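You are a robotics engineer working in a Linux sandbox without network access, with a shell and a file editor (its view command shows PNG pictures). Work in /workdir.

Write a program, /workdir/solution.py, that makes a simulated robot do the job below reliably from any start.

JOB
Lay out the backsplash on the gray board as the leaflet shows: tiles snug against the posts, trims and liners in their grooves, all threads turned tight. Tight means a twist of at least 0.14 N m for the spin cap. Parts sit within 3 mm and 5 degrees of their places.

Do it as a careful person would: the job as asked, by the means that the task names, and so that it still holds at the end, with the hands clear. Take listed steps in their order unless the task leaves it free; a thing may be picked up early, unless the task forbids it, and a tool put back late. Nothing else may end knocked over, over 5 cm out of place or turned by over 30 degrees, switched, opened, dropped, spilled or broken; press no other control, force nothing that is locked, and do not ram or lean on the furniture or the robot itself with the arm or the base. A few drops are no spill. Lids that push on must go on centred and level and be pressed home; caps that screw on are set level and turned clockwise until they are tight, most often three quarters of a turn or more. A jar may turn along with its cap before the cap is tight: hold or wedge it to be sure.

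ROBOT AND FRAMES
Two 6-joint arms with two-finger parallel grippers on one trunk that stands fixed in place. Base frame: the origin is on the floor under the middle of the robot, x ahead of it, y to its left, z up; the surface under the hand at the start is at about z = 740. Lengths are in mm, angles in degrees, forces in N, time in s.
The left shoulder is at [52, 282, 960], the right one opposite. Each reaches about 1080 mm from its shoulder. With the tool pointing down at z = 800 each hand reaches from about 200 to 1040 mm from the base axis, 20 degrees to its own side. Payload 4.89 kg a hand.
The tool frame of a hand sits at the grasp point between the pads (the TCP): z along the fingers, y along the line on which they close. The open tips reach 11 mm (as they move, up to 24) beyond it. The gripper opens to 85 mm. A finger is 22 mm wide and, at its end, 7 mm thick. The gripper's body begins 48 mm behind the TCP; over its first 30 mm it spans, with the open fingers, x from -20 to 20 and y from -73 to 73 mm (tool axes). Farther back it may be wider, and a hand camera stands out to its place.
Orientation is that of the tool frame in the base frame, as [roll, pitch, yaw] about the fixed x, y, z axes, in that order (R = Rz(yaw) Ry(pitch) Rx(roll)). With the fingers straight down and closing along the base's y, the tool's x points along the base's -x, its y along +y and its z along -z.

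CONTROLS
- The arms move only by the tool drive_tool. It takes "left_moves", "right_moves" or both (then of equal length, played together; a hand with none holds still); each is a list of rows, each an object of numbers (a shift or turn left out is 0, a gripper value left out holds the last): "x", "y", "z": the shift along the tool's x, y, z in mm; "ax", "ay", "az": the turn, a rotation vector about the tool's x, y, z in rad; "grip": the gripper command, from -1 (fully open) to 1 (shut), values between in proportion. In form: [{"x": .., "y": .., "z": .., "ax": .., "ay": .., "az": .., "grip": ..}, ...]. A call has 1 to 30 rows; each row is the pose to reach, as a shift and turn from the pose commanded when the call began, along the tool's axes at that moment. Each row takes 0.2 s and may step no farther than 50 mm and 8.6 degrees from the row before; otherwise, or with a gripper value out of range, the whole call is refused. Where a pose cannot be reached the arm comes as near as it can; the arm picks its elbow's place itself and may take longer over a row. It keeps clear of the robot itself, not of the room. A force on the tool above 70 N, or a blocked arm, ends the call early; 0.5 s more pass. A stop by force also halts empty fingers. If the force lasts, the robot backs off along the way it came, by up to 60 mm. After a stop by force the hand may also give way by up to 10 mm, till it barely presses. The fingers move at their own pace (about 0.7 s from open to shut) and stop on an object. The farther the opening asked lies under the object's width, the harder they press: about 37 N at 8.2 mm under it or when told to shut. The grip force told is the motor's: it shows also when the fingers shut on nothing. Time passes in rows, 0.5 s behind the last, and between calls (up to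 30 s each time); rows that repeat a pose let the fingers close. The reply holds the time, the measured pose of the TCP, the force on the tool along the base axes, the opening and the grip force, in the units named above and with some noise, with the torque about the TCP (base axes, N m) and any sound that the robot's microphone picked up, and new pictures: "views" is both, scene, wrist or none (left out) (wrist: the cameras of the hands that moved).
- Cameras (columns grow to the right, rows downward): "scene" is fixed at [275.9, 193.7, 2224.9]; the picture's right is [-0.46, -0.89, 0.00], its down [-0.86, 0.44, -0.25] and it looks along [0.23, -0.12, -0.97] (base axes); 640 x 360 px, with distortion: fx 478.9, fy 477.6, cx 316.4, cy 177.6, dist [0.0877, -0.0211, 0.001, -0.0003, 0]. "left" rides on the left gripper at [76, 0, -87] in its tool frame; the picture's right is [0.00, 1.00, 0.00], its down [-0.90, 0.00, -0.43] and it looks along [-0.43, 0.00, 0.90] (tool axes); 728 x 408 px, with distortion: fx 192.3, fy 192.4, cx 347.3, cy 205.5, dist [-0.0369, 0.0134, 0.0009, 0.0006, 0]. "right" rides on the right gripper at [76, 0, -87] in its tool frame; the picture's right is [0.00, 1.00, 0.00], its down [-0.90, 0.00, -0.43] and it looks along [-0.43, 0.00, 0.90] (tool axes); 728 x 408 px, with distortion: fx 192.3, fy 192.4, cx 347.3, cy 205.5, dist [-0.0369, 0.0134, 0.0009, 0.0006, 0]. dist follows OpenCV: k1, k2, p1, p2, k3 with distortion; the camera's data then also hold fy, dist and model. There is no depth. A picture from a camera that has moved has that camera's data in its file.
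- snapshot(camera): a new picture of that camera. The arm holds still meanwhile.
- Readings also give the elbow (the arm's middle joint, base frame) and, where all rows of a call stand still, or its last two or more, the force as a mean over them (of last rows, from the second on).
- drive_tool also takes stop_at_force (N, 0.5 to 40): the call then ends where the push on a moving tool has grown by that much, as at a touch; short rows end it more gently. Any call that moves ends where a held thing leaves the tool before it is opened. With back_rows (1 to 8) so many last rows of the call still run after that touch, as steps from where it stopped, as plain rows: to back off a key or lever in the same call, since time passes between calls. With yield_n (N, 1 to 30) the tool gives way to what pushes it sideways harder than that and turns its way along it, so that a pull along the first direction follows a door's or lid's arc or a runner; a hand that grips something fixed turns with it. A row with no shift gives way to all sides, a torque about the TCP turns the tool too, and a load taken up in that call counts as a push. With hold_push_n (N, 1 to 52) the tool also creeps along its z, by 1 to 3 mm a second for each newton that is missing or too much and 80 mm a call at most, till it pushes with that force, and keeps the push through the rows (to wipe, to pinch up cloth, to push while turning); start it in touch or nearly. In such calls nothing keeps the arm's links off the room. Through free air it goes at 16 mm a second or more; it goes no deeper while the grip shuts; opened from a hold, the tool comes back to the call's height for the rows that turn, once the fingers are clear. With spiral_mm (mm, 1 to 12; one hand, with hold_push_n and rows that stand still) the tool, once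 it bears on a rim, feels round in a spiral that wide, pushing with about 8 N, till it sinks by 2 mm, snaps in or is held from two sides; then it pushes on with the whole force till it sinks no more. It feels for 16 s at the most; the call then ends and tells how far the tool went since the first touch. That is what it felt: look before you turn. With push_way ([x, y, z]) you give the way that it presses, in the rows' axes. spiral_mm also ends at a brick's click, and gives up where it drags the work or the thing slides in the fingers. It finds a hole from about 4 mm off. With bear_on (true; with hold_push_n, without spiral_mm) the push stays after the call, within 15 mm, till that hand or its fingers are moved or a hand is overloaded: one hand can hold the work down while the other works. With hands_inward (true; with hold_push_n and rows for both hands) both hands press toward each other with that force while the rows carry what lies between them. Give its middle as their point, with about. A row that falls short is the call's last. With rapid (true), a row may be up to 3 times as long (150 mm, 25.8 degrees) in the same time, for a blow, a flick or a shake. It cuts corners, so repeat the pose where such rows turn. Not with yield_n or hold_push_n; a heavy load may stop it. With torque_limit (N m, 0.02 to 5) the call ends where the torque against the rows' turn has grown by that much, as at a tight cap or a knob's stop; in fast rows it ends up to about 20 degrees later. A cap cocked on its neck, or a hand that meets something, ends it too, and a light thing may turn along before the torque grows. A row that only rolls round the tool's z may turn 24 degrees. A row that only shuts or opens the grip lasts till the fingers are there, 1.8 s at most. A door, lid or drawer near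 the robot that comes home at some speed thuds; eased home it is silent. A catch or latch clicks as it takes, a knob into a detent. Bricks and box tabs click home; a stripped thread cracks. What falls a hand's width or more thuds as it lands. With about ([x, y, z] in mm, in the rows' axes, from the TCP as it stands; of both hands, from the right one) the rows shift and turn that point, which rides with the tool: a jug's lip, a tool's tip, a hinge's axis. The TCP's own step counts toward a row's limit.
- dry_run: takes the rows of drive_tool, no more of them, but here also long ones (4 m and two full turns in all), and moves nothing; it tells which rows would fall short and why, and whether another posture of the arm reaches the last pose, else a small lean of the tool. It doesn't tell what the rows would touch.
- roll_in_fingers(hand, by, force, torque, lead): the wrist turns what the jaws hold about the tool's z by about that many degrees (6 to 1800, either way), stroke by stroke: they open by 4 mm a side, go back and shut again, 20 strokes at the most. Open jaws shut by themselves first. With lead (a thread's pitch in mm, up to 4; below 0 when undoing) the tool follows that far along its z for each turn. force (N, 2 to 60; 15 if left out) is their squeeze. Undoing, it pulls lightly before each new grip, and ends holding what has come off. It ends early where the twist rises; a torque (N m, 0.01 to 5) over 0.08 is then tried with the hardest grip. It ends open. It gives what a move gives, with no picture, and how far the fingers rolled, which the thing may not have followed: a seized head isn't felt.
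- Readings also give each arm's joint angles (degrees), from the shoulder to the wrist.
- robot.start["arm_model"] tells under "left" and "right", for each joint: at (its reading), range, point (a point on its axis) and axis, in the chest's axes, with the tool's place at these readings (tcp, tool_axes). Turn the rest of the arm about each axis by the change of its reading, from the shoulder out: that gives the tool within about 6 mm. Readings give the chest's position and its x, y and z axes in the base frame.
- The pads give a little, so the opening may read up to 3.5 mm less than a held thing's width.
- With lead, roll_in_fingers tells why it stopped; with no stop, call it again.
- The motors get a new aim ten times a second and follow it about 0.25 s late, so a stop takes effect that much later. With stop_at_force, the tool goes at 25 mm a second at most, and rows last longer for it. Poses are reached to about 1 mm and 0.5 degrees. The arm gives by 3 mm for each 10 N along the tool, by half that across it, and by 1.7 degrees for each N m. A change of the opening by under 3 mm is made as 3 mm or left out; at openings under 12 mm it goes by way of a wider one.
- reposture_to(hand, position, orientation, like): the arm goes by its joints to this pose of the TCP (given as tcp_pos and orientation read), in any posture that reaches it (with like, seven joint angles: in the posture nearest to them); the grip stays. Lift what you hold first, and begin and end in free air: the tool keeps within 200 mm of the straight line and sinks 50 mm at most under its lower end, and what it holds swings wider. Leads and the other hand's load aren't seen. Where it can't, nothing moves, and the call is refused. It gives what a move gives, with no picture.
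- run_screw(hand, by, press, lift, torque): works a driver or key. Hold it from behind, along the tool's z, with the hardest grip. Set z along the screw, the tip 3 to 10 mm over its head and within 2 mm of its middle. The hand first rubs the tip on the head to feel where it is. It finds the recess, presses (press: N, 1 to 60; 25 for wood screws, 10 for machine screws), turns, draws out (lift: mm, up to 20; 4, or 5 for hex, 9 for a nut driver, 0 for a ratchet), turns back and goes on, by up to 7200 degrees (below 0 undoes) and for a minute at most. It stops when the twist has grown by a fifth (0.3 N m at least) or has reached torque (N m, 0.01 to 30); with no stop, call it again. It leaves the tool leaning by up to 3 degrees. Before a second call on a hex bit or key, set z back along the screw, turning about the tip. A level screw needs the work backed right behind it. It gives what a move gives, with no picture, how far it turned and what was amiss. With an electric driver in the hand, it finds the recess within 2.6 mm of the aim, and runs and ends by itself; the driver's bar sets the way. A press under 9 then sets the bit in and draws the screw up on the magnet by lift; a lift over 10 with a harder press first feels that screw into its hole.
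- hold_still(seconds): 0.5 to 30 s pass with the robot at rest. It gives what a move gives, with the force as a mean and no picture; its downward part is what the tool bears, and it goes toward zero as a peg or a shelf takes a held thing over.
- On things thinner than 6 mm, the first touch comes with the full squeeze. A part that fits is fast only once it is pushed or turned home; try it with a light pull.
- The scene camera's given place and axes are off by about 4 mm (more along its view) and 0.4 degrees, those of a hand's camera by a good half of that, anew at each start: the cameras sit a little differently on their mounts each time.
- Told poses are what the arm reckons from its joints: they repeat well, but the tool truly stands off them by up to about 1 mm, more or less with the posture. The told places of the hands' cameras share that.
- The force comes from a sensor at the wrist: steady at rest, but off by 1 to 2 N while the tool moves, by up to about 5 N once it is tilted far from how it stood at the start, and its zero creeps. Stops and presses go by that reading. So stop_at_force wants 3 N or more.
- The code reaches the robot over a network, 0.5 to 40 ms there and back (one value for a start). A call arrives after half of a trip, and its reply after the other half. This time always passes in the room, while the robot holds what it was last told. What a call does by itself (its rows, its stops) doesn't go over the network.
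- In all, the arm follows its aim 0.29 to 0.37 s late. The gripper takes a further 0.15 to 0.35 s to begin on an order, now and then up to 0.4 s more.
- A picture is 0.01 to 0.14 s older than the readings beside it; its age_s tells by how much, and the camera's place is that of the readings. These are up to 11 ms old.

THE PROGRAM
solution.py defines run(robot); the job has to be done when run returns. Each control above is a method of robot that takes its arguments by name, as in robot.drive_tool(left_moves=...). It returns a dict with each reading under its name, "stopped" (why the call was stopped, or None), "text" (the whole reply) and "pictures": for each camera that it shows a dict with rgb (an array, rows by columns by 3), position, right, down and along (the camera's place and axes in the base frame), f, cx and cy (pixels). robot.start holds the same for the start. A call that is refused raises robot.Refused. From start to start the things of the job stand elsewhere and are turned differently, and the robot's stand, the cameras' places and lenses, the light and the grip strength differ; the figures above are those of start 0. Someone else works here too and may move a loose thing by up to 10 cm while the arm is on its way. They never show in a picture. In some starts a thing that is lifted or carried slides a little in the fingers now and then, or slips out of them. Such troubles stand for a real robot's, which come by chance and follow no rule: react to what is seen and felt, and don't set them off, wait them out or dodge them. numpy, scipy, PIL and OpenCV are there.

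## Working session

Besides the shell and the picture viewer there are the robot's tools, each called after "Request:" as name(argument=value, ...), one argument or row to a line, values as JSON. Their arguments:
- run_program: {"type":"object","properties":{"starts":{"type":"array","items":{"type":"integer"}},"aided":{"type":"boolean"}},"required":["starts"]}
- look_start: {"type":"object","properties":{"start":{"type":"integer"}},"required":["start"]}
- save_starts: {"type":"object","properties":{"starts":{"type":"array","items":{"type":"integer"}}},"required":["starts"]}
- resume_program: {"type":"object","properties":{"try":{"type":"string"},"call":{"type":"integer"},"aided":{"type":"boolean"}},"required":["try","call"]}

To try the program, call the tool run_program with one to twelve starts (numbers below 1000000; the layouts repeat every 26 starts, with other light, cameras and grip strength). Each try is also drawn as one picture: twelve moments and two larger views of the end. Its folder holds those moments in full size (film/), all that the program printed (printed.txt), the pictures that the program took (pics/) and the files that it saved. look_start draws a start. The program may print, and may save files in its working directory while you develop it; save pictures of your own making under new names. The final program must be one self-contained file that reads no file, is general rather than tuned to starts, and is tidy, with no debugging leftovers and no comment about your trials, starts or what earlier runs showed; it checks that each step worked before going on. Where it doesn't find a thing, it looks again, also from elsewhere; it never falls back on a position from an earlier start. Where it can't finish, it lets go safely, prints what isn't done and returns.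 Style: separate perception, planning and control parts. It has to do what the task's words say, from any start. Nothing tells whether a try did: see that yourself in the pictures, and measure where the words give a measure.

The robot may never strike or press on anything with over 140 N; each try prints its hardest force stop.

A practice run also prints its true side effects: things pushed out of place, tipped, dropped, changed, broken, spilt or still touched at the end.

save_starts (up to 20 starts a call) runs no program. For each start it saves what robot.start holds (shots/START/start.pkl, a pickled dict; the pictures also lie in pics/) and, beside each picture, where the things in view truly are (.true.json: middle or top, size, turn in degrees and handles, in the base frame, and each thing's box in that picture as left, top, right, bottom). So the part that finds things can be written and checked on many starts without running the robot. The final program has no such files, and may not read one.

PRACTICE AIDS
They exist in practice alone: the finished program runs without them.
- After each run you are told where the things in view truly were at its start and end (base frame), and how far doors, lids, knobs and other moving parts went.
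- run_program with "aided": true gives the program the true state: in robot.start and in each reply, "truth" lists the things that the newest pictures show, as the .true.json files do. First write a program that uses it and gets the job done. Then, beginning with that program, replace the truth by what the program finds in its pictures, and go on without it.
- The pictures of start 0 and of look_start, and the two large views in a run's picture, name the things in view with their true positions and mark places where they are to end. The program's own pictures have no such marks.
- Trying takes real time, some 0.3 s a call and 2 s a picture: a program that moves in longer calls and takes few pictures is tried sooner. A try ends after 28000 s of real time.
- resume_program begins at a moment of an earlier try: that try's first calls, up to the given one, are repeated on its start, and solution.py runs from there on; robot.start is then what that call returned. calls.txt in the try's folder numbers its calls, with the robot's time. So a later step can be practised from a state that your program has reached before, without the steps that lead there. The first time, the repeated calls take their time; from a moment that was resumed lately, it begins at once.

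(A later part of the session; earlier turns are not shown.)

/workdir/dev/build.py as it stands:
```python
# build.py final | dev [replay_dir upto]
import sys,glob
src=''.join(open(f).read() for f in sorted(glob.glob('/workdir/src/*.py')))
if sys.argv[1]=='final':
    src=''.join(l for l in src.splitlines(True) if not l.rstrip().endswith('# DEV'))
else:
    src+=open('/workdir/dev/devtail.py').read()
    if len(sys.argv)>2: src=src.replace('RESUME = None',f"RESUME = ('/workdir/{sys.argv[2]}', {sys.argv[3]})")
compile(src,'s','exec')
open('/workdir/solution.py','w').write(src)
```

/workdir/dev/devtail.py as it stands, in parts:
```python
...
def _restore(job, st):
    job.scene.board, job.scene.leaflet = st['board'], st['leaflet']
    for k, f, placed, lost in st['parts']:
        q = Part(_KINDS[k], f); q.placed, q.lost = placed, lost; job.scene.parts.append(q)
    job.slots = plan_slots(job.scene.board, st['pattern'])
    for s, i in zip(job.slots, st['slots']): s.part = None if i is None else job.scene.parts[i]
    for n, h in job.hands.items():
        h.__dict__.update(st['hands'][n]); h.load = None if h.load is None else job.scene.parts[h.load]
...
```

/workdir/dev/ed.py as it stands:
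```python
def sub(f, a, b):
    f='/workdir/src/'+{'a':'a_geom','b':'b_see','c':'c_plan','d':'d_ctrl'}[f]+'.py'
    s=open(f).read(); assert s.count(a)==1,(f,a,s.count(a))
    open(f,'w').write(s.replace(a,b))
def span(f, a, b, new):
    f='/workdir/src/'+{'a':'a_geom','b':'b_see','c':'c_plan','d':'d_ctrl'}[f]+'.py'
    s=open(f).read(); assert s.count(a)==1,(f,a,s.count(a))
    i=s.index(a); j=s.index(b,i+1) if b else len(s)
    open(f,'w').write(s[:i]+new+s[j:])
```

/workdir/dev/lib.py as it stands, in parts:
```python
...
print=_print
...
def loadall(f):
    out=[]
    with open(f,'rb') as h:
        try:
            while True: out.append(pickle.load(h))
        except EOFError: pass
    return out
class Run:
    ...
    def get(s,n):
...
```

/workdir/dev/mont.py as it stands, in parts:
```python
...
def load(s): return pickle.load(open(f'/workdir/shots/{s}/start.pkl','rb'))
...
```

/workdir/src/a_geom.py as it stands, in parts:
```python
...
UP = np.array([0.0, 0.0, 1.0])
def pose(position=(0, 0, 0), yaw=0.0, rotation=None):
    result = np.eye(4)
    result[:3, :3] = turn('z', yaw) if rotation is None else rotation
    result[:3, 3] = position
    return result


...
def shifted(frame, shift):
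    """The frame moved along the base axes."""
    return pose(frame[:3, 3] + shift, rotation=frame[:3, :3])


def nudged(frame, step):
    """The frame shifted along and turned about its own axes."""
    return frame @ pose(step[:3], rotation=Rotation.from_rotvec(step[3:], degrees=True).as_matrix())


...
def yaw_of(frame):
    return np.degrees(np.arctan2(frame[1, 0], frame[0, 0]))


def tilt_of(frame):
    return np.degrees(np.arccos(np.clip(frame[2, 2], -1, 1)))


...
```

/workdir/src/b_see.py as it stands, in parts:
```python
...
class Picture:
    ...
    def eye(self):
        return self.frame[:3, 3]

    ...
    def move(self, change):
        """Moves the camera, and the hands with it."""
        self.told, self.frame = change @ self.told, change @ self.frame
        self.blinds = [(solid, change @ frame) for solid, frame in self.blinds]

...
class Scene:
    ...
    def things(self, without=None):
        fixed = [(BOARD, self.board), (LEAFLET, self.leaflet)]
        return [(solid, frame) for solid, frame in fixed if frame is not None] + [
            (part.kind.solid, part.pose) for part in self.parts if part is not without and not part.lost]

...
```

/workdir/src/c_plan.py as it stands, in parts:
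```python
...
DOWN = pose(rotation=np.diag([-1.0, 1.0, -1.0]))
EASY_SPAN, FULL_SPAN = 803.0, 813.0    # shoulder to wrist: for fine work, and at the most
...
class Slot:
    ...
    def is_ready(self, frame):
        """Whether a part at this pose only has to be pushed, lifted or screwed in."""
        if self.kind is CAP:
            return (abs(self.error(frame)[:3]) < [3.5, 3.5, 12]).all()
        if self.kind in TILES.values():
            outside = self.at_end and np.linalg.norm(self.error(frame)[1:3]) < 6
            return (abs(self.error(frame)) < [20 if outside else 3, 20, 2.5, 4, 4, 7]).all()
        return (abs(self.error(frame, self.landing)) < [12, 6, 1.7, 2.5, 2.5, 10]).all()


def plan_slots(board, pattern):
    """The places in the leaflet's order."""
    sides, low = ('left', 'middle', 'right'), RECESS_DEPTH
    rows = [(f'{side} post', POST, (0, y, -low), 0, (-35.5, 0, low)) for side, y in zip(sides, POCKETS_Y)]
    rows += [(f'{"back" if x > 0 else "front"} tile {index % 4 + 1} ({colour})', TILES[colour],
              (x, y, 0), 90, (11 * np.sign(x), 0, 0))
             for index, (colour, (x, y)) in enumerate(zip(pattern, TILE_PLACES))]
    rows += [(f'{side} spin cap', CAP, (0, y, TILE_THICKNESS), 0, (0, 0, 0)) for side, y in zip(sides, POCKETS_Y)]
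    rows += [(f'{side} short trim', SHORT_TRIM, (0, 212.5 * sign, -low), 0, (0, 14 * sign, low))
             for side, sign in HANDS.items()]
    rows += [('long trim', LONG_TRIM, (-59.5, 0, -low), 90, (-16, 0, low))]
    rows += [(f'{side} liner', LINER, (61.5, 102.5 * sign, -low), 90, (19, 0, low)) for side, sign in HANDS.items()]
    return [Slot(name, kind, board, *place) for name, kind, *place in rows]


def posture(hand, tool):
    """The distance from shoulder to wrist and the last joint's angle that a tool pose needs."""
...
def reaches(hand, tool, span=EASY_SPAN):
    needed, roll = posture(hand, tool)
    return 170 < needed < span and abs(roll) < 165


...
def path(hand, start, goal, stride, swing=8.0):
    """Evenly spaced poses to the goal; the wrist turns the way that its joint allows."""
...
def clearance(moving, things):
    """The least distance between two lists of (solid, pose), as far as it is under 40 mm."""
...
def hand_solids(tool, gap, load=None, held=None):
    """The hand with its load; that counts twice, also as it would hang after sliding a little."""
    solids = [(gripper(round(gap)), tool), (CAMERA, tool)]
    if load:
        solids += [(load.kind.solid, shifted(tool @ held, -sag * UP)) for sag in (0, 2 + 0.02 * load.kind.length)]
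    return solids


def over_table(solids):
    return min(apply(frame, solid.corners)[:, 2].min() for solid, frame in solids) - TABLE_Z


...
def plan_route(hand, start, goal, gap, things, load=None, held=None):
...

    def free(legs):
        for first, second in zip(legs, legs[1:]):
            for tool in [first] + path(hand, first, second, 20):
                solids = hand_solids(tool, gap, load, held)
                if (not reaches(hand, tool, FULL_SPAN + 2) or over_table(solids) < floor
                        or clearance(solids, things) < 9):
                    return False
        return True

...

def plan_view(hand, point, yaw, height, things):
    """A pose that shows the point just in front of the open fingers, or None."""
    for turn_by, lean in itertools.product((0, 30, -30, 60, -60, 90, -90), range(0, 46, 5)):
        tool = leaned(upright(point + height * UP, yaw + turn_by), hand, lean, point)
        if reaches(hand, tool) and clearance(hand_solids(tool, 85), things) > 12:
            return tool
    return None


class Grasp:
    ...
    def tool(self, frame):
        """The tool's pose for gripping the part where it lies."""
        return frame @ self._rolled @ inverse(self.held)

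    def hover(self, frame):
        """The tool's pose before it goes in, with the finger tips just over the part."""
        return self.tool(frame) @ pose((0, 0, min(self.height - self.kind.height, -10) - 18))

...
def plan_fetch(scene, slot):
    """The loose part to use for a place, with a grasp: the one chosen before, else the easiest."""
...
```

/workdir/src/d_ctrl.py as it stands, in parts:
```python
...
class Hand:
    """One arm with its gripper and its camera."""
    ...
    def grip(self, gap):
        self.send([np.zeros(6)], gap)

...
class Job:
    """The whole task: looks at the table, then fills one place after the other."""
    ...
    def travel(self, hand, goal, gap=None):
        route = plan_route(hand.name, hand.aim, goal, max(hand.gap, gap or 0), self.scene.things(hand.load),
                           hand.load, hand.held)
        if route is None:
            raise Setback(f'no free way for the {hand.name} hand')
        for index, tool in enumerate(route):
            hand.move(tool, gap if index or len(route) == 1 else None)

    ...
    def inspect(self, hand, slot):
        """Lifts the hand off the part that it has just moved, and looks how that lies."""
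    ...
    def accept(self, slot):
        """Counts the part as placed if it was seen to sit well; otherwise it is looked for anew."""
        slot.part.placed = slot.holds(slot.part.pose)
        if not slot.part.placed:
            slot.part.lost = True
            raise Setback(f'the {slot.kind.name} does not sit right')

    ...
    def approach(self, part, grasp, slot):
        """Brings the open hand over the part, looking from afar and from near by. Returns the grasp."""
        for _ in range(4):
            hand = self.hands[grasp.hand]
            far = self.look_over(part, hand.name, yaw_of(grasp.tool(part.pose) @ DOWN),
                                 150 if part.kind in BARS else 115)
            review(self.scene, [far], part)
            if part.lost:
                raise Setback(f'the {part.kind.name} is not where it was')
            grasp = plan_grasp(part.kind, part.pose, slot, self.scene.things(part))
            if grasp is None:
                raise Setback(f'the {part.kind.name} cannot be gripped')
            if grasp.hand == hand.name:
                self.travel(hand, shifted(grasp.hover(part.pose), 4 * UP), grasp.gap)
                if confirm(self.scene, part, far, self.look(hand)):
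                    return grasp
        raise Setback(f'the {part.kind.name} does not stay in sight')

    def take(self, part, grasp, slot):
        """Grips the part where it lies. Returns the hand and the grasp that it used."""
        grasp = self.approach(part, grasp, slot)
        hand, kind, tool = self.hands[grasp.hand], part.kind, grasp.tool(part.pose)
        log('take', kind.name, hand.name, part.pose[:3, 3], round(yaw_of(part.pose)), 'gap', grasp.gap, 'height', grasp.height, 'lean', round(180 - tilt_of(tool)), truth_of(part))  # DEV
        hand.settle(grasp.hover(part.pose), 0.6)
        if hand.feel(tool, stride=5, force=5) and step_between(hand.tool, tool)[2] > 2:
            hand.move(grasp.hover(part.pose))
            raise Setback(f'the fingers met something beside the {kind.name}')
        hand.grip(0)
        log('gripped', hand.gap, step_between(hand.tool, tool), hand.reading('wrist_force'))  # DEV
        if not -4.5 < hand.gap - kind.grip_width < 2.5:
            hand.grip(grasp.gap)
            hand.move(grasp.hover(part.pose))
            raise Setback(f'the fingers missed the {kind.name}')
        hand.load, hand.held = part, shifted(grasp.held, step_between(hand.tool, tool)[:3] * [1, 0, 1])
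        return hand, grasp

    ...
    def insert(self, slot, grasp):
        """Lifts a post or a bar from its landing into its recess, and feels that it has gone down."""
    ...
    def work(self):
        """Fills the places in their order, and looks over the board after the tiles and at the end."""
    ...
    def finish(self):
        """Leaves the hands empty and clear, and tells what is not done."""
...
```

```bash
cd /workdir && cat > dev/t17.py <<'EOF'
from lib import *
import devjob
EOF
cat > dev/t17.py <<'EOF'
from lib import *
import lib
def jobat(run,n):
    class Rb: start=None
    st=[s for k,s in loadall(f'runs/{run}/states.pkl') if k==n][0]
    Rb.start=dict(st['hands']['left']['readings'])
    job=Job(Rb); lib._restore(job,st); return job
if __name__=='__main__':
    job=jobat('018_start22',881); slot=job.slots[-1]
    part,g=plan_fetch(job.scene,slot); h=job.hands[g.hand]
    print(g.hand,g.gap,g.height,g.square,part.pose[:3,3],yaw_of(part.pose),h.aim[:3,3],yaw_of(h.aim@DOWN),posture(h.name,h.aim))
    t=g.tool(part.pose); print(t[:3,3],yaw_of(t@DOWN),tilt_of(t),posture(g.hand,t))
    v=plan_view(g.hand,part.pose[:3,3],yaw_of(t@DOWN),150,job.scene.things()); print(v[:3,3],yaw_of(v@DOWN),tilt_of(v),posture(g.hand,v))
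    hv=shifted(g.hover(part.pose),4*UP); print(hv[:3,3],posture(g.hand,hv),job.scene.leaflet[:3,3],yaw_of(job.scene.leaflet))
    for gap in (85,g.gap):
        print(gap,[round(clearance(hand_solids(x,gap),job.scene.things()),1) for x in [v]+path(g.hand,v,hv,20)], [round(clearance(hand_solids(x,gap),job.scene.things()[1:2]),1) for x in [v]+path(g.hand,v,hv,20)])
    for r in (0,10,22,36,55): 
        x=shifted(hv,UP*(r+v[2,3]-hv[2,3])); print(r,posture(g.hand,x),clearance(hand_solids(x,85),job.scene.things()))
EOF
python3 dev/t17.py
```

```text
left 30 5.530904110560719 False [948.77 168.24 740.  ] 90.27435039837935 [936.55 171.65 889.43] -89.75831372473057 (np.float64(796.8106295130041), np.float64(82.5086435560575))
[948.66 191.68 770.04] -89.72564960162067 171.99999999999994 (np.float64(801.1254102004837), np.float64(85.80060726549625))
[936.19 171.8  889.43] -89.78372526791077 175.00000000000009 (np.float64(796.4241278203193), np.float64(82.54118122261146))
[948.63 196.76 810.15] (np.float64(803.4652233252524), np.float64(86.12640616526882)) [997.94  -3.13 740.66] 6.335934532582478
85 [40.0, np.float64(35.1), np.float64(28.7), np.float64(20.3), np.float64(12.8), np.float64(6.4)] [40.0, np.float64(35.1), np.float64(28.7), np.float64(20.3), np.float64(12.8), np.float64(6.4)]
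30 [40.0, 40.0, np.float64(39.4), np.float64(34.0), np.float64(25.0), np.float64(18.5)] [40.0, 40.0, np.float64(39.4), np.float64(34.0), np.float64(25.0), np.float64(18.5)]
0 (np.float64(816.0455368441469), np.float64(86.12640616526882)) 34.92700168681862
10 (np.float64(818.1644064245404), np.float64(86.12640616526882)) 38.96197967517592
22 (np.float64(820.8606515262762), np.float64(86.12640616526882)) 40.0
36 (np.float64(824.2159656641084), np.float64(86.12640616526882)) 40.0
55 (np.float64(829.1260734987646), np.float64(86.12640616526882)) 40.0
```

```bash
cd /workdir && cat > dev/t18.py <<'EOF'
from lib import *
# when do placed tiles move? (truth at each look)
for d in sys.argv[1:]:
    R=Run(d); last={}
    ns=sorted(R.looks); board=R.looks[ns[-1]]['board']; bx=round((board[0,3]-30)/50)*50+30; by=round(board[1,3]/10)*10
    for n in ns:
        for t in R.rec[n][2].get('truth',[]):
            if 'tile' in t['name'] and abs(t['centre'][2]-758)<1.5:
                x,y=t['centre'][0]-bx,t['centre'][1]-by
                k=(int(x>0),int(np.argmin([abs(y-v) for v in (154.5,51.5,-51.5,-154.5)])))
                if k in last and abs(last[k][0])<29.5 and (abs(x-last[k][0])>1.1 or abs(y-last[k][1])>1.1): print(d,n,R.looks[n]['caller'],'since',last[k][2],k,last[k][:2],'->',(x,y),t['yaw'])
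                last[k]=(x,y,n)
EOF
python3 dev/t18.py 018_start18 018_start14 018_start15 018_start21 017_start3 017_start5 017_start8
```

```text
018_start18 355 ['look_at', 'look_over'] since 345 (0, 1) (-26.0, 52.0) -> (-29.0, 52.0) 90.0
018_start18 391 ['look_at', 'look_over'] since 379 (0, 2) (-27.0, -51.0) -> (-29.0, -51.0) -90.0
018_start14 328 ['look_at', 'look_over'] since 317 (0, 0) (-26.0, 154.0) -> (-29.0, 154.0) 90.0
018_start14 393 ['look_at', 'look_over'] since 384 (0, 2) (-26.0, -51.0) -> (-28.0, -51.0) 90.0
018_start14 426 ['look_at', 'look_over'] since 415 (0, 3) (-26.0, -155.0) -> (-29.0, -155.0) 91.0
018_start15 323 ['look_at', 'look_over'] since 311 (0, 0) (-26.0, 155.0) -> (-28.0, 154.0) 90.0
018_start15 358 ['look_at', 'look_over'] since 347 (0, 1) (-26.0, 51.0) -> (-28.0, 51.0) 90.0
018_start15 392 ['look_at', 'look_over'] since 384 (0, 2) (-26.0, -51.0) -> (-29.0, -51.0) -90.0
018_start15 440 ['look_at', 'look_over'] since 431 (0, 3) (-26.0, -155.0) -> (-28.0, -155.0) 91.0
018_start15 458 ['look_at', 'look_over'] since 447 (1, 3) (26.0, -156.0) -> (27.0, -154.0) -90.0
018_start15 481 ['look_at', 'look_over'] since 470 (0, 2) (-29.0, -51.0) -> (-27.0, -51.0) -90.0
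018_start21 317 ['look_at', 'look_over'] since 305 (0, 0) (-27.0, 155.0) -> (-29.0, 154.0) -90.0
018_start21 351 ['look_at', 'look_over'] since 340 (0, 1) (-26.0, 52.0) -> (-28.0, 52.0) -90.0
018_start21 385 ['look_at', 'look_over'] since 377 (0, 2) (-26.0, -52.0) -> (-28.0, -52.0) -89.0
018_start21 419 ['look_at', 'look_over'] since 408 (0, 3) (-26.0, -154.0) -> (-29.0, -154.0) 89.0
018_start21 451 ['look_at', 'look_over'] since 444 (0, 3) (-29.0, -154.0) -> (-26.0, -154.0) 90.0
017_start3 328 ['look_at', 'look_over'] since 317 (0, 0) (-26.0, 155.0) -> (-28.0, 155.0) -90.0
017_start3 355 ['look_at', 'look_over'] since 347 (0, 1) (-26.0, 52.0) -> (-29.0, 52.0) 90.0
017_start3 388 ['look_at', 'look_over'] since 377 (0, 2) (-27.0, -51.0) -> (-29.0, -51.0) 90.0
017_start3 420 ['look_at', 'look_over'] since 411 (0, 3) (-27.0, -154.0) -> (-29.0, -154.0) -91.0
017_start3 452 ['look_at', 'look_over'] since 444 (0, 1) (-29.0, 52.0) -> (-26.0, 51.0) 90.0
017_start3 459 ['look_at', 'look_over'] since 452 (0, 2) (-29.0, -51.0) -> (-26.0, -51.0) 90.0
017_start3 470 ['look_at', 'look_over'] since 459 (0, 3) (-29.0, -154.0) -> (-26.0, -154.0) -90.0
017_start5 331 ['look_at', 'look_over'] since 319 (0, 0) (-26.0, 155.0) -> (-29.0, 155.0) 90.0
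017_start5 364 ['look_at', 'look_over'] since 353 (0, 1) (-26.0, 52.0) -> (-29.0, 52.0) 90.0
017_start5 402 ['look_at', 'look_over'] since 390 (0, 2) (-27.0, -51.0) -> (-29.0, -51.0) 90.0
017_start5 431 ['look_at', 'look_over'] since 423 (0, 3) (-26.0, -155.0) -> (-28.0, -155.0) 90.0
017_start5 465 ['look_at', 'look_over'] since 456 (0, 1) (-29.0, 52.0) -> (-27.0, 52.0) 90.0
017_start5 476 ['look_at', 'look_over'] since 465 (0, 2) (-29.0, -51.0) -> (-26.0, -51.0) 90.0
017_start8 334 ['look_at', 'look_over'] since 325 (0, 0) (-26.0, 155.0) -> (-29.0, 155.0) 90.0
017_start8 408 ['look_at', 'look_over'] since 397 (0, 2) (-26.0, -52.0) -> (-28.0, -52.0) -90.0
017_start8 444 ['look_at', 'look_over'] since 432 (0, 3) (-27.0, -154.0) -> (-30.0, -154.0) -90.0
```

```bash
cd /workdir && cat > dev/t19.py <<'EOF'
from lib import *
R=Run(sys.argv[1])
for k in range(int(sys.argv[2]),int(sys.argv[3])+1):
    name,kw,r=R.rec[k]
    h=kw.get('camera') or ('left' if 'left_moves' in kw else 'right')
    rows=kw.get(h+'_moves',[])
    print(k,name,h,len(rows),'grip' ,rows and rows[0].get('grip'),{a:b for a,b in kw.items() if 'moves' not in a},r[h+'_tcp_pos'],r[h+'_orientation'],'gap',r[h+'_finger_gap'],r[h+'_wrist_force'],r['stopped'],r['time_s'])
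EOF
python3 dev/t19.py 018_start18 345 356; python3 dev/t19.py 018_start18 379 391;  python3 dev/t19.py 018_start18 314 326
```

```text
Traceback (most recent call last):
  File "/workdir/dev/t19.py", line 7, in <module>
    print(k,name,h,len(rows),'grip' ,rows and rows[0].get('grip'),{a:b for a,b in kw.items() if 'moves' not in a},r[h+'_tcp_pos'],r[h+'_orientation'],'gap',r[h+'_finger_gap'],r[h+'_wrist_force'],r['stopped'],r['time_s'])
                                                                                                                  ~^^^^^^^^^^^^^^
KeyError: 'right_tcp_pos'
Traceback (most recent call last):
  File "/workdir/dev/t19.py", line 7, in <module>
    print(k,name,h,len(rows),'grip' ,rows and rows[0].get('grip'),{a:b for a,b in kw.items() if 'moves' not in a},r[h+'_tcp_pos'],r[h+'_orientation'],'gap',r[h+'_finger_gap'],r[h+'_wrist_force'],r['stopped'],r['time_s'])
                                                                                                                  ~^^^^^^^^^^^^^^
KeyError: 'right_tcp_pos'
Traceback (most recent call last):
  File "/workdir/dev/t19.py", line 7, in <module>
    print(k,name,h,len(rows),'grip' ,rows and rows[0].get('grip'),{a:b for a,b in kw.items() if 'moves' not in a},r[h+'_tcp_pos'],r[h+'_orientation'],'gap',r[h+'_finger_gap'],r[h+'_wrist_force'],r['stopped'],r['time_s'])
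                                                                                                                  ~^^^^^^^^^^^^^^
KeyError: 'left_tcp_pos'
```

```bash
cd /workdir && sed -i "s/^    rows=kw/    if name=='snapshot': print(k,name); continue\n    rows=kw/" dev/t19.py; python3 dev/t19.py 018_start18 345 356; python3 dev/t19.py 018_start18 379 391;  python3 dev/t19.py 018_start18 314 326
```

```text
345 snapshot
346 drive_tool right 13 grip None {'stop_at_force': 4} [718.8, 140.9, 778.3] [180.0, 0.1, -90.3] gap 50.0 [-0.4, 0.3, -1.7] None 519.3
347 drive_tool right 2 grip None {} [718.1, 141.5, 778.3] [180.0, 0.1, -90.3] gap 50.0 [-0.2, 0.5, -2.0] None 520.3
348 drive_tool right 2 grip None {} [717.2, 142.1, 777.8] [180.0, 0.1, -90.3] gap 50.0 [-0.4, 0.1, -2.0] None 521.3
349 drive_tool right 2 grip None {} [718.0, 141.7, 778.4] [180.0, 0.1, -90.3] gap 50.0 [-0.2, 0.3, -2.3] None 522.3
350 drive_tool right 5 grip None {'stop_at_force': 4} [718.4, 141.5, 775.1] [179.9, 0.1, -90.3] gap 50.0 [-0.5, 0.0, -0.7] stopped in row 5 (right hand): the force on the tool changed by as much as was asked; the commanded pose now lies on the row's line, as far along as the tool got 524.0
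351 drive_tool right 1 grip -0.3176470588235294 {} [718.4, 141.5, 775.1] [179.9, 0.1, -90.3] gap 56.5 [-0.2, 0.1, -0.7] None 525.6
352 drive_tool right 2 grip None {} [717.8, 141.4, 795.8] [179.9, 0.1, -90.3] gap 56.5 [-0.4, 0.0, -1.5] None 526.5
353 drive_tool right 2 grip None {} [717.8, 141.3, 795.7] [179.9, 0.1, -90.3] gap 56.5 [-0.3, 0.1, -1.3] None 527.5
354 drive_tool right 2 grip -1.0 {} [717.0, 141.9, 826.9] [179.9, 0.1, -90.3] gap 85.3 [-0.6, -0.2, -1.1] None 528.6
355 snapshot
356 drive_tool right 19 grip -1.0 {} [449.0, -599.6, 998.8] [179.7, 0.2, 179.9] gap 85.3 [-0.6, -0.2, -1.4] None 533.3
379 snapshot
380 drive_tool right 2 grip None {} [717.7, 38.7, 825.2] [179.9, -0.2, -90.1] gap 50.0 [-0.6, 0.0, -2.1] None 569.4
381 drive_tool right 12 grip None {'stop_at_force': 4} [717.9, 38.8, 778.6] [-179.8, 0.2, -89.6] gap 50.0 [-0.5, -0.1, -2.0] None 572.4
382 drive_tool right 2 grip None {} [718.0, 38.9, 778.4] [179.9, -0.2, -90.1] gap 50.0 [-0.5, 0.2, -2.1] None 573.4
383 drive_tool right 2 grip None {} [718.0, 38.9, 778.3] [179.9, -0.2, -90.1] gap 50.0 [-0.6, 0.2, -1.9] None 574.4
384 drive_tool right 2 grip None {} [717.3, 40.0, 778.2] [-179.8, 0.2, -90.1] gap 50.0 [-0.1, 0.1, -2.2] None 575.4
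385 drive_tool right 2 grip None {} [718.2, 39.2, 778.9] [-179.8, 0.2, -90.1] gap 50.0 [-0.3, -0.1, -2.4] None 576.4
386 drive_tool right 5 grip None {'stop_at_force': 4} [718.3, 39.3, 775.4] [-179.8, 0.1, -90.1] gap 50.0 [0.1, 0.1, -0.6] stopped in row 5 (right hand): the force on the tool changed by as much as was asked; the commanded pose now lies on the row's line, as far along as the tool got 578.0
387 drive_tool right 1 grip -0.3176470588235294 {} [718.3, 39.3, 775.4] [-179.9, 0.1, -90.1] gap 56.5 [-0.6, 0.0, -0.9] None 579.2
388 drive_tool right 2 grip None {} [718.1, 39.3, 796.3] [-179.8, 0.1, -90.1] gap 56.5 [-0.7, 0.4, -1.3] None 580.2
389 drive_tool right 2 grip None {} [718.1, 39.3, 796.0] [-179.8, 0.1, -90.1] gap 56.5 [-0.6, 0.0, -1.3] None 581.2
390 drive_tool right 2 grip -1.0 {} [718.3, 39.3, 826.3] [179.4, 0.0, -90.1] gap 85.3 [-0.8, 0.4, -1.3] None 582.8
391 snapshot
314 snapshot
315 drive_tool left 2 grip None {} [718.0, 246.2, 824.8] [-179.8, 0.3, 90.1] gap 50.0 [0.0, -0.8, -0.2] None 470.5
316 drive_tool left 11 grip None {'stop_at_force': 4} [717.6, 246.1, 781.5] [-179.8, 0.3, 90.1] gap 50.0 [0.2, -0.5, -0.5] None 473.3
317 drive_tool left 2 grip None {} [717.6, 246.0, 781.1] [179.9, -0.1, 90.1] gap 50.0 [0.5, -0.6, -0.1] None 474.3
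318 drive_tool left 2 grip None {} [718.3, 245.3, 782.0] [179.9, -0.1, 90.1] gap 50.0 [-0.3, -0.2, -0.3] None 475.3
319 drive_tool left 2 grip None {} [717.7, 246.1, 781.4] [-179.8, 0.3, 90.1] gap 50.0 [-0.1, -0.6, -0.1] None 476.3
320 drive_tool left 2 grip None {} [717.7, 245.7, 780.6] [179.9, -0.1, 89.6] gap 50.0 [-0.1, -0.6, -1.0] None 477.5
321 drive_tool left 4 grip None {'stop_at_force': 4} [717.7, 245.4, 777.4] [179.9, -0.1, 89.6] gap 50.0 [0.2, -0.7, 0.6] stopped in row 4 (left hand): the force on the tool changed by as much as was asked; the commanded pose now lies on the row's line, as far along as the tool got 479.1
322 drive_tool left 1 grip -0.3176470588235294 {} [717.7, 245.4, 777.5] [179.9, -0.1, 89.6] gap 56.5 [0.2, -0.3, 0.7] None 480.6
323 drive_tool left 2 grip None {} [717.3, 245.5, 798.4] [179.9, -0.1, 89.6] gap 56.5 [0.1, -0.2, 0.7] None 481.6
324 drive_tool left 2 grip None {} [717.3, 245.4, 798.3] [179.9, -0.1, 89.6] gap 56.5 [0.1, 0.1, 0.3] None 482.6
325 drive_tool left 2 grip -1.0 {} [718.6, 244.4, 826.5] [179.9, -0.1, 89.6] gap 85.3 [0.5, -1.1, 0.0] None 484.2
326 snapshot
```

```bash
cd /workdir && cat > /tmp/e.py <<'EOF'
import sys; sys.path.insert(0,'dev')
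from ed import *
sub('c',"(x, y, 0), 90, (11 * np.sign(x), 0, 0))","(x, y, 0), 90, (18 if x > 0 else -11, 0, 0))")
sub('c',"[20 if outside else 3, 20, 2.5, 4, 4, 7]","[20 if outside else 3, 24, 2.5, 4, 4, 7]")
span('c',"    def free(legs):","def plan_view",'''    def free(legs, margin):
        for first, second in zip(legs, legs[1:]):
            for tool in [first] + path(hand, first, second, 20):
                solids = hand_solids(tool, gap, load, held)
                if (not reaches(hand, tool, FULL_SPAN + 2) or over_table(solids) < floor
                        or clearance(solids, things) < margin):
                    return False
        return True

    for margin in (9, 4):
        if free([start, goal], margin):
            return [goal]
        for rise in (0, 10, 22, 36, 55, 80, 120):
            first, last = (shifted(tool, UP * (rise + max(start[2, 3], goal[2, 3]) - tool[2, 3]))
                           for tool in (start, goal))
            back = [shifted(tool, [min(0, 760 - tool[0, 3]), 0, 0]) for tool in (first, last)]
            for legs in ([first, last], [first, back[0], last], [first, back[1], last], [first, *back, last]):
                if free(legs, margin):
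                    legs = [start] + legs + [goal]
                    return [tool for before, tool in zip(legs, legs[1:]) if abs(tool - before).max() > 1e-3]
    return None


''')
sub('d',"""                self.travel(hand, shifted(grasp.hover(part.pose), 4 * UP), grasp.gap)
""","""                hand.grip(grasp.gap)
                self.travel(hand, shifted(grasp.hover(part.pose), 4 * UP))
""")
EOF
python3 /tmp/e.py; cat > dev/stress.py <<'EOF'
# offline planner stress test: stress.py seed0 seed1
from lib import *
import lib, traceback
G=lib.__dict__
rng=None; EV=[]
def firststate(d):
    with open(d+'/states.pkl','rb') as f: return pickle.load(f)[1]
LAY=[firststate(d) for d in sorted(glob.glob('runs/01[78]_*'))]
class Fake:
    Refused=RuntimeError
    def __init__(s,st): s.start=dict(st['hands']['left']['readings'])
def send(hand,steps,gap=None,**o):
    job=hand.job; base=hand.aim
    if gap is not None: hand._gap=gap if gap else hand.want
    for st in steps:
        t=nudged(base,st); sp,roll=posture(hand.name,t)
        if sp>FULL_SPAN+4 or sp<165 or abs(roll)>172: EV.append(f'reach {sp:.0f} {roll:.0f} {sys._getframe(3).f_code.co_name}/{sys._getframe(4).f_code.co_name}')
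    hand.aim=hand._tool=t
    if hand.load: hand.load.pose=t@hand.held
    job.calls+=1
    return False
Hand.send=send
Hand.tool=property(lambda h:h.__dict__.get('_tool',np.eye(4))); Hand.gap=property(lambda h:h._gap)
Hand.reading=lambda h,n:np.zeros(3)
def displace(job,part):
    for _ in range(30):
        a=rng.uniform(0,6.283); f=pose(part.pose[:3,3]+rng.uniform(40,100)*np.array([np.cos(a),np.sin(a),0]),yaw_of(part.pose)+rng.uniform(-25,25))
        if clearance([(part.kind.solid,f)],job.scene.things(part))>6 and f[0,3]>370 and min(np.hypot(f[0,3]-52,f[1,3]-s*282) for s in (1,-1))<1030:
            part.pose=f; return
Job.look=lambda j,h:None
G['review']=lambda *a:None
G['confirm']=lambda *a:True
G['fit_held']=lambda p,k,t,h,*a:h
class F: pass
def fp(p,part,th):
    f=F(); f.pose=part.pose; f.score=1; return f
G['fit_placed']=fp; G['in_view']=lambda *a:True
def lower(job,hand,goal,level=0,force=4):
    h=6 if level>15 else 0
    hand.move(shifted(goal,(hand.tool[2,3]-goal[2,3])*UP)); hand.move(shifted(goal,h*UP)); return h
Job.lower=lower
def tighten(job,hand,slot):
    part,hand.load=hand.load,None; part.pose=slot.pose; hand.grip(48); job.inspect(hand,slot); job.accept(slot)
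Job.tighten=tighten
_take=Job.take
def take(job,part,grasp,slot):
    for h in job.hands.values(): h.want=part.kind.grip_width
    return _take(job,part,grasp,slot)
Job.take=take
def search(job,kind):
    for p in job.scene.parts: p.lost=False
    EV.append('search')
Job.search=search
G['log']=lambda *a:None
G['print']=lambda *a:EV.append(' '.join(map(str,a)))
import builtins
def make(seed):
    global rng
    rng=np.random.default_rng(seed); st=LAY[seed%len(LAY)]
    import copy; st=copy.deepcopy(st)
    job=Job(Fake(st)); lib._restore(job,st); job.calls=0
    for h in job.hands.values(): h.job=job; h._tool=h.aim; h._gap=85
    if seed>=len(LAY):
        for i in rng.choice(len(job.scene.parts),8,replace=False): displace(job,job.scene.parts[i])
    return job
Job.advance=lib._advance
if __name__=='__main__':
  for seed in (range(int(sys.argv[1]),int(sys.argv[2])) if len(sys.argv)==3 else map(int,sys.argv[1].split(','))):
    job=make(seed); EV.clear(); t=time.time()
    try:
        try: job.work()
        except Setback as e: EV.append('GIVE UP '+str(e))
        job.finish()
    except Exception: EV.append(traceback.format_exc())
    builtins.print(seed,f'{time.time()-t:.0f}s',job.calls,dict(collections.Counter(EV)),flush=True)
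EOF
(timeout 560 python3 dev/stress.py 0 12 > tmp/s1.txt 2>&1 &); timeout 560 python3 dev/stress.py 12 24 | cut -c1-400; sleep 5; cut -c1-400 tmp/s1.txt
```

```text
12 35s 472 {'Done.': 1}
13 35s 503 {'Done.': 1}
14 40s 487 {'Done.': 1}
15 47s 532 {'Done.': 1}
16 31s 471 {'Done.': 1}
17 47s 482 {'Done.': 1}
18 35s 484 {'Done.': 1}
19 28s 478 {'Done.': 1}
20 32s 473 {'Done.': 1}
21 35s 518 {'Done.': 1}
22 42s 515 {'Done.': 1}
23 28s 473 {'Done.': 1}
0 37s 468 {'Done.': 1}
1 28s 461 {'Done.': 1}
2 32s 490 {'Done.': 1}
3 27s 484 {'Done.': 1}
4 35s 509 {'Done.': 1}
5 28s 453 {'Done.': 1}
6 29s 470 {'Done.': 1}
7 50s 510 {'Done.': 1}
8 32s 483 {'Done.': 1}
9 46s 537 {'Done.': 1}
10 38s 503 {'Done.': 1}
11 33s 501 {'Done.': 1}
```

```bash
cd /workdir && python3 dev/build.py dev && (OMP_NUM_THREADS=1 nohup python3 dev/stress.py 24 100 > tmp/s1.txt 2>&1 &)
```

```text
(no output)
```

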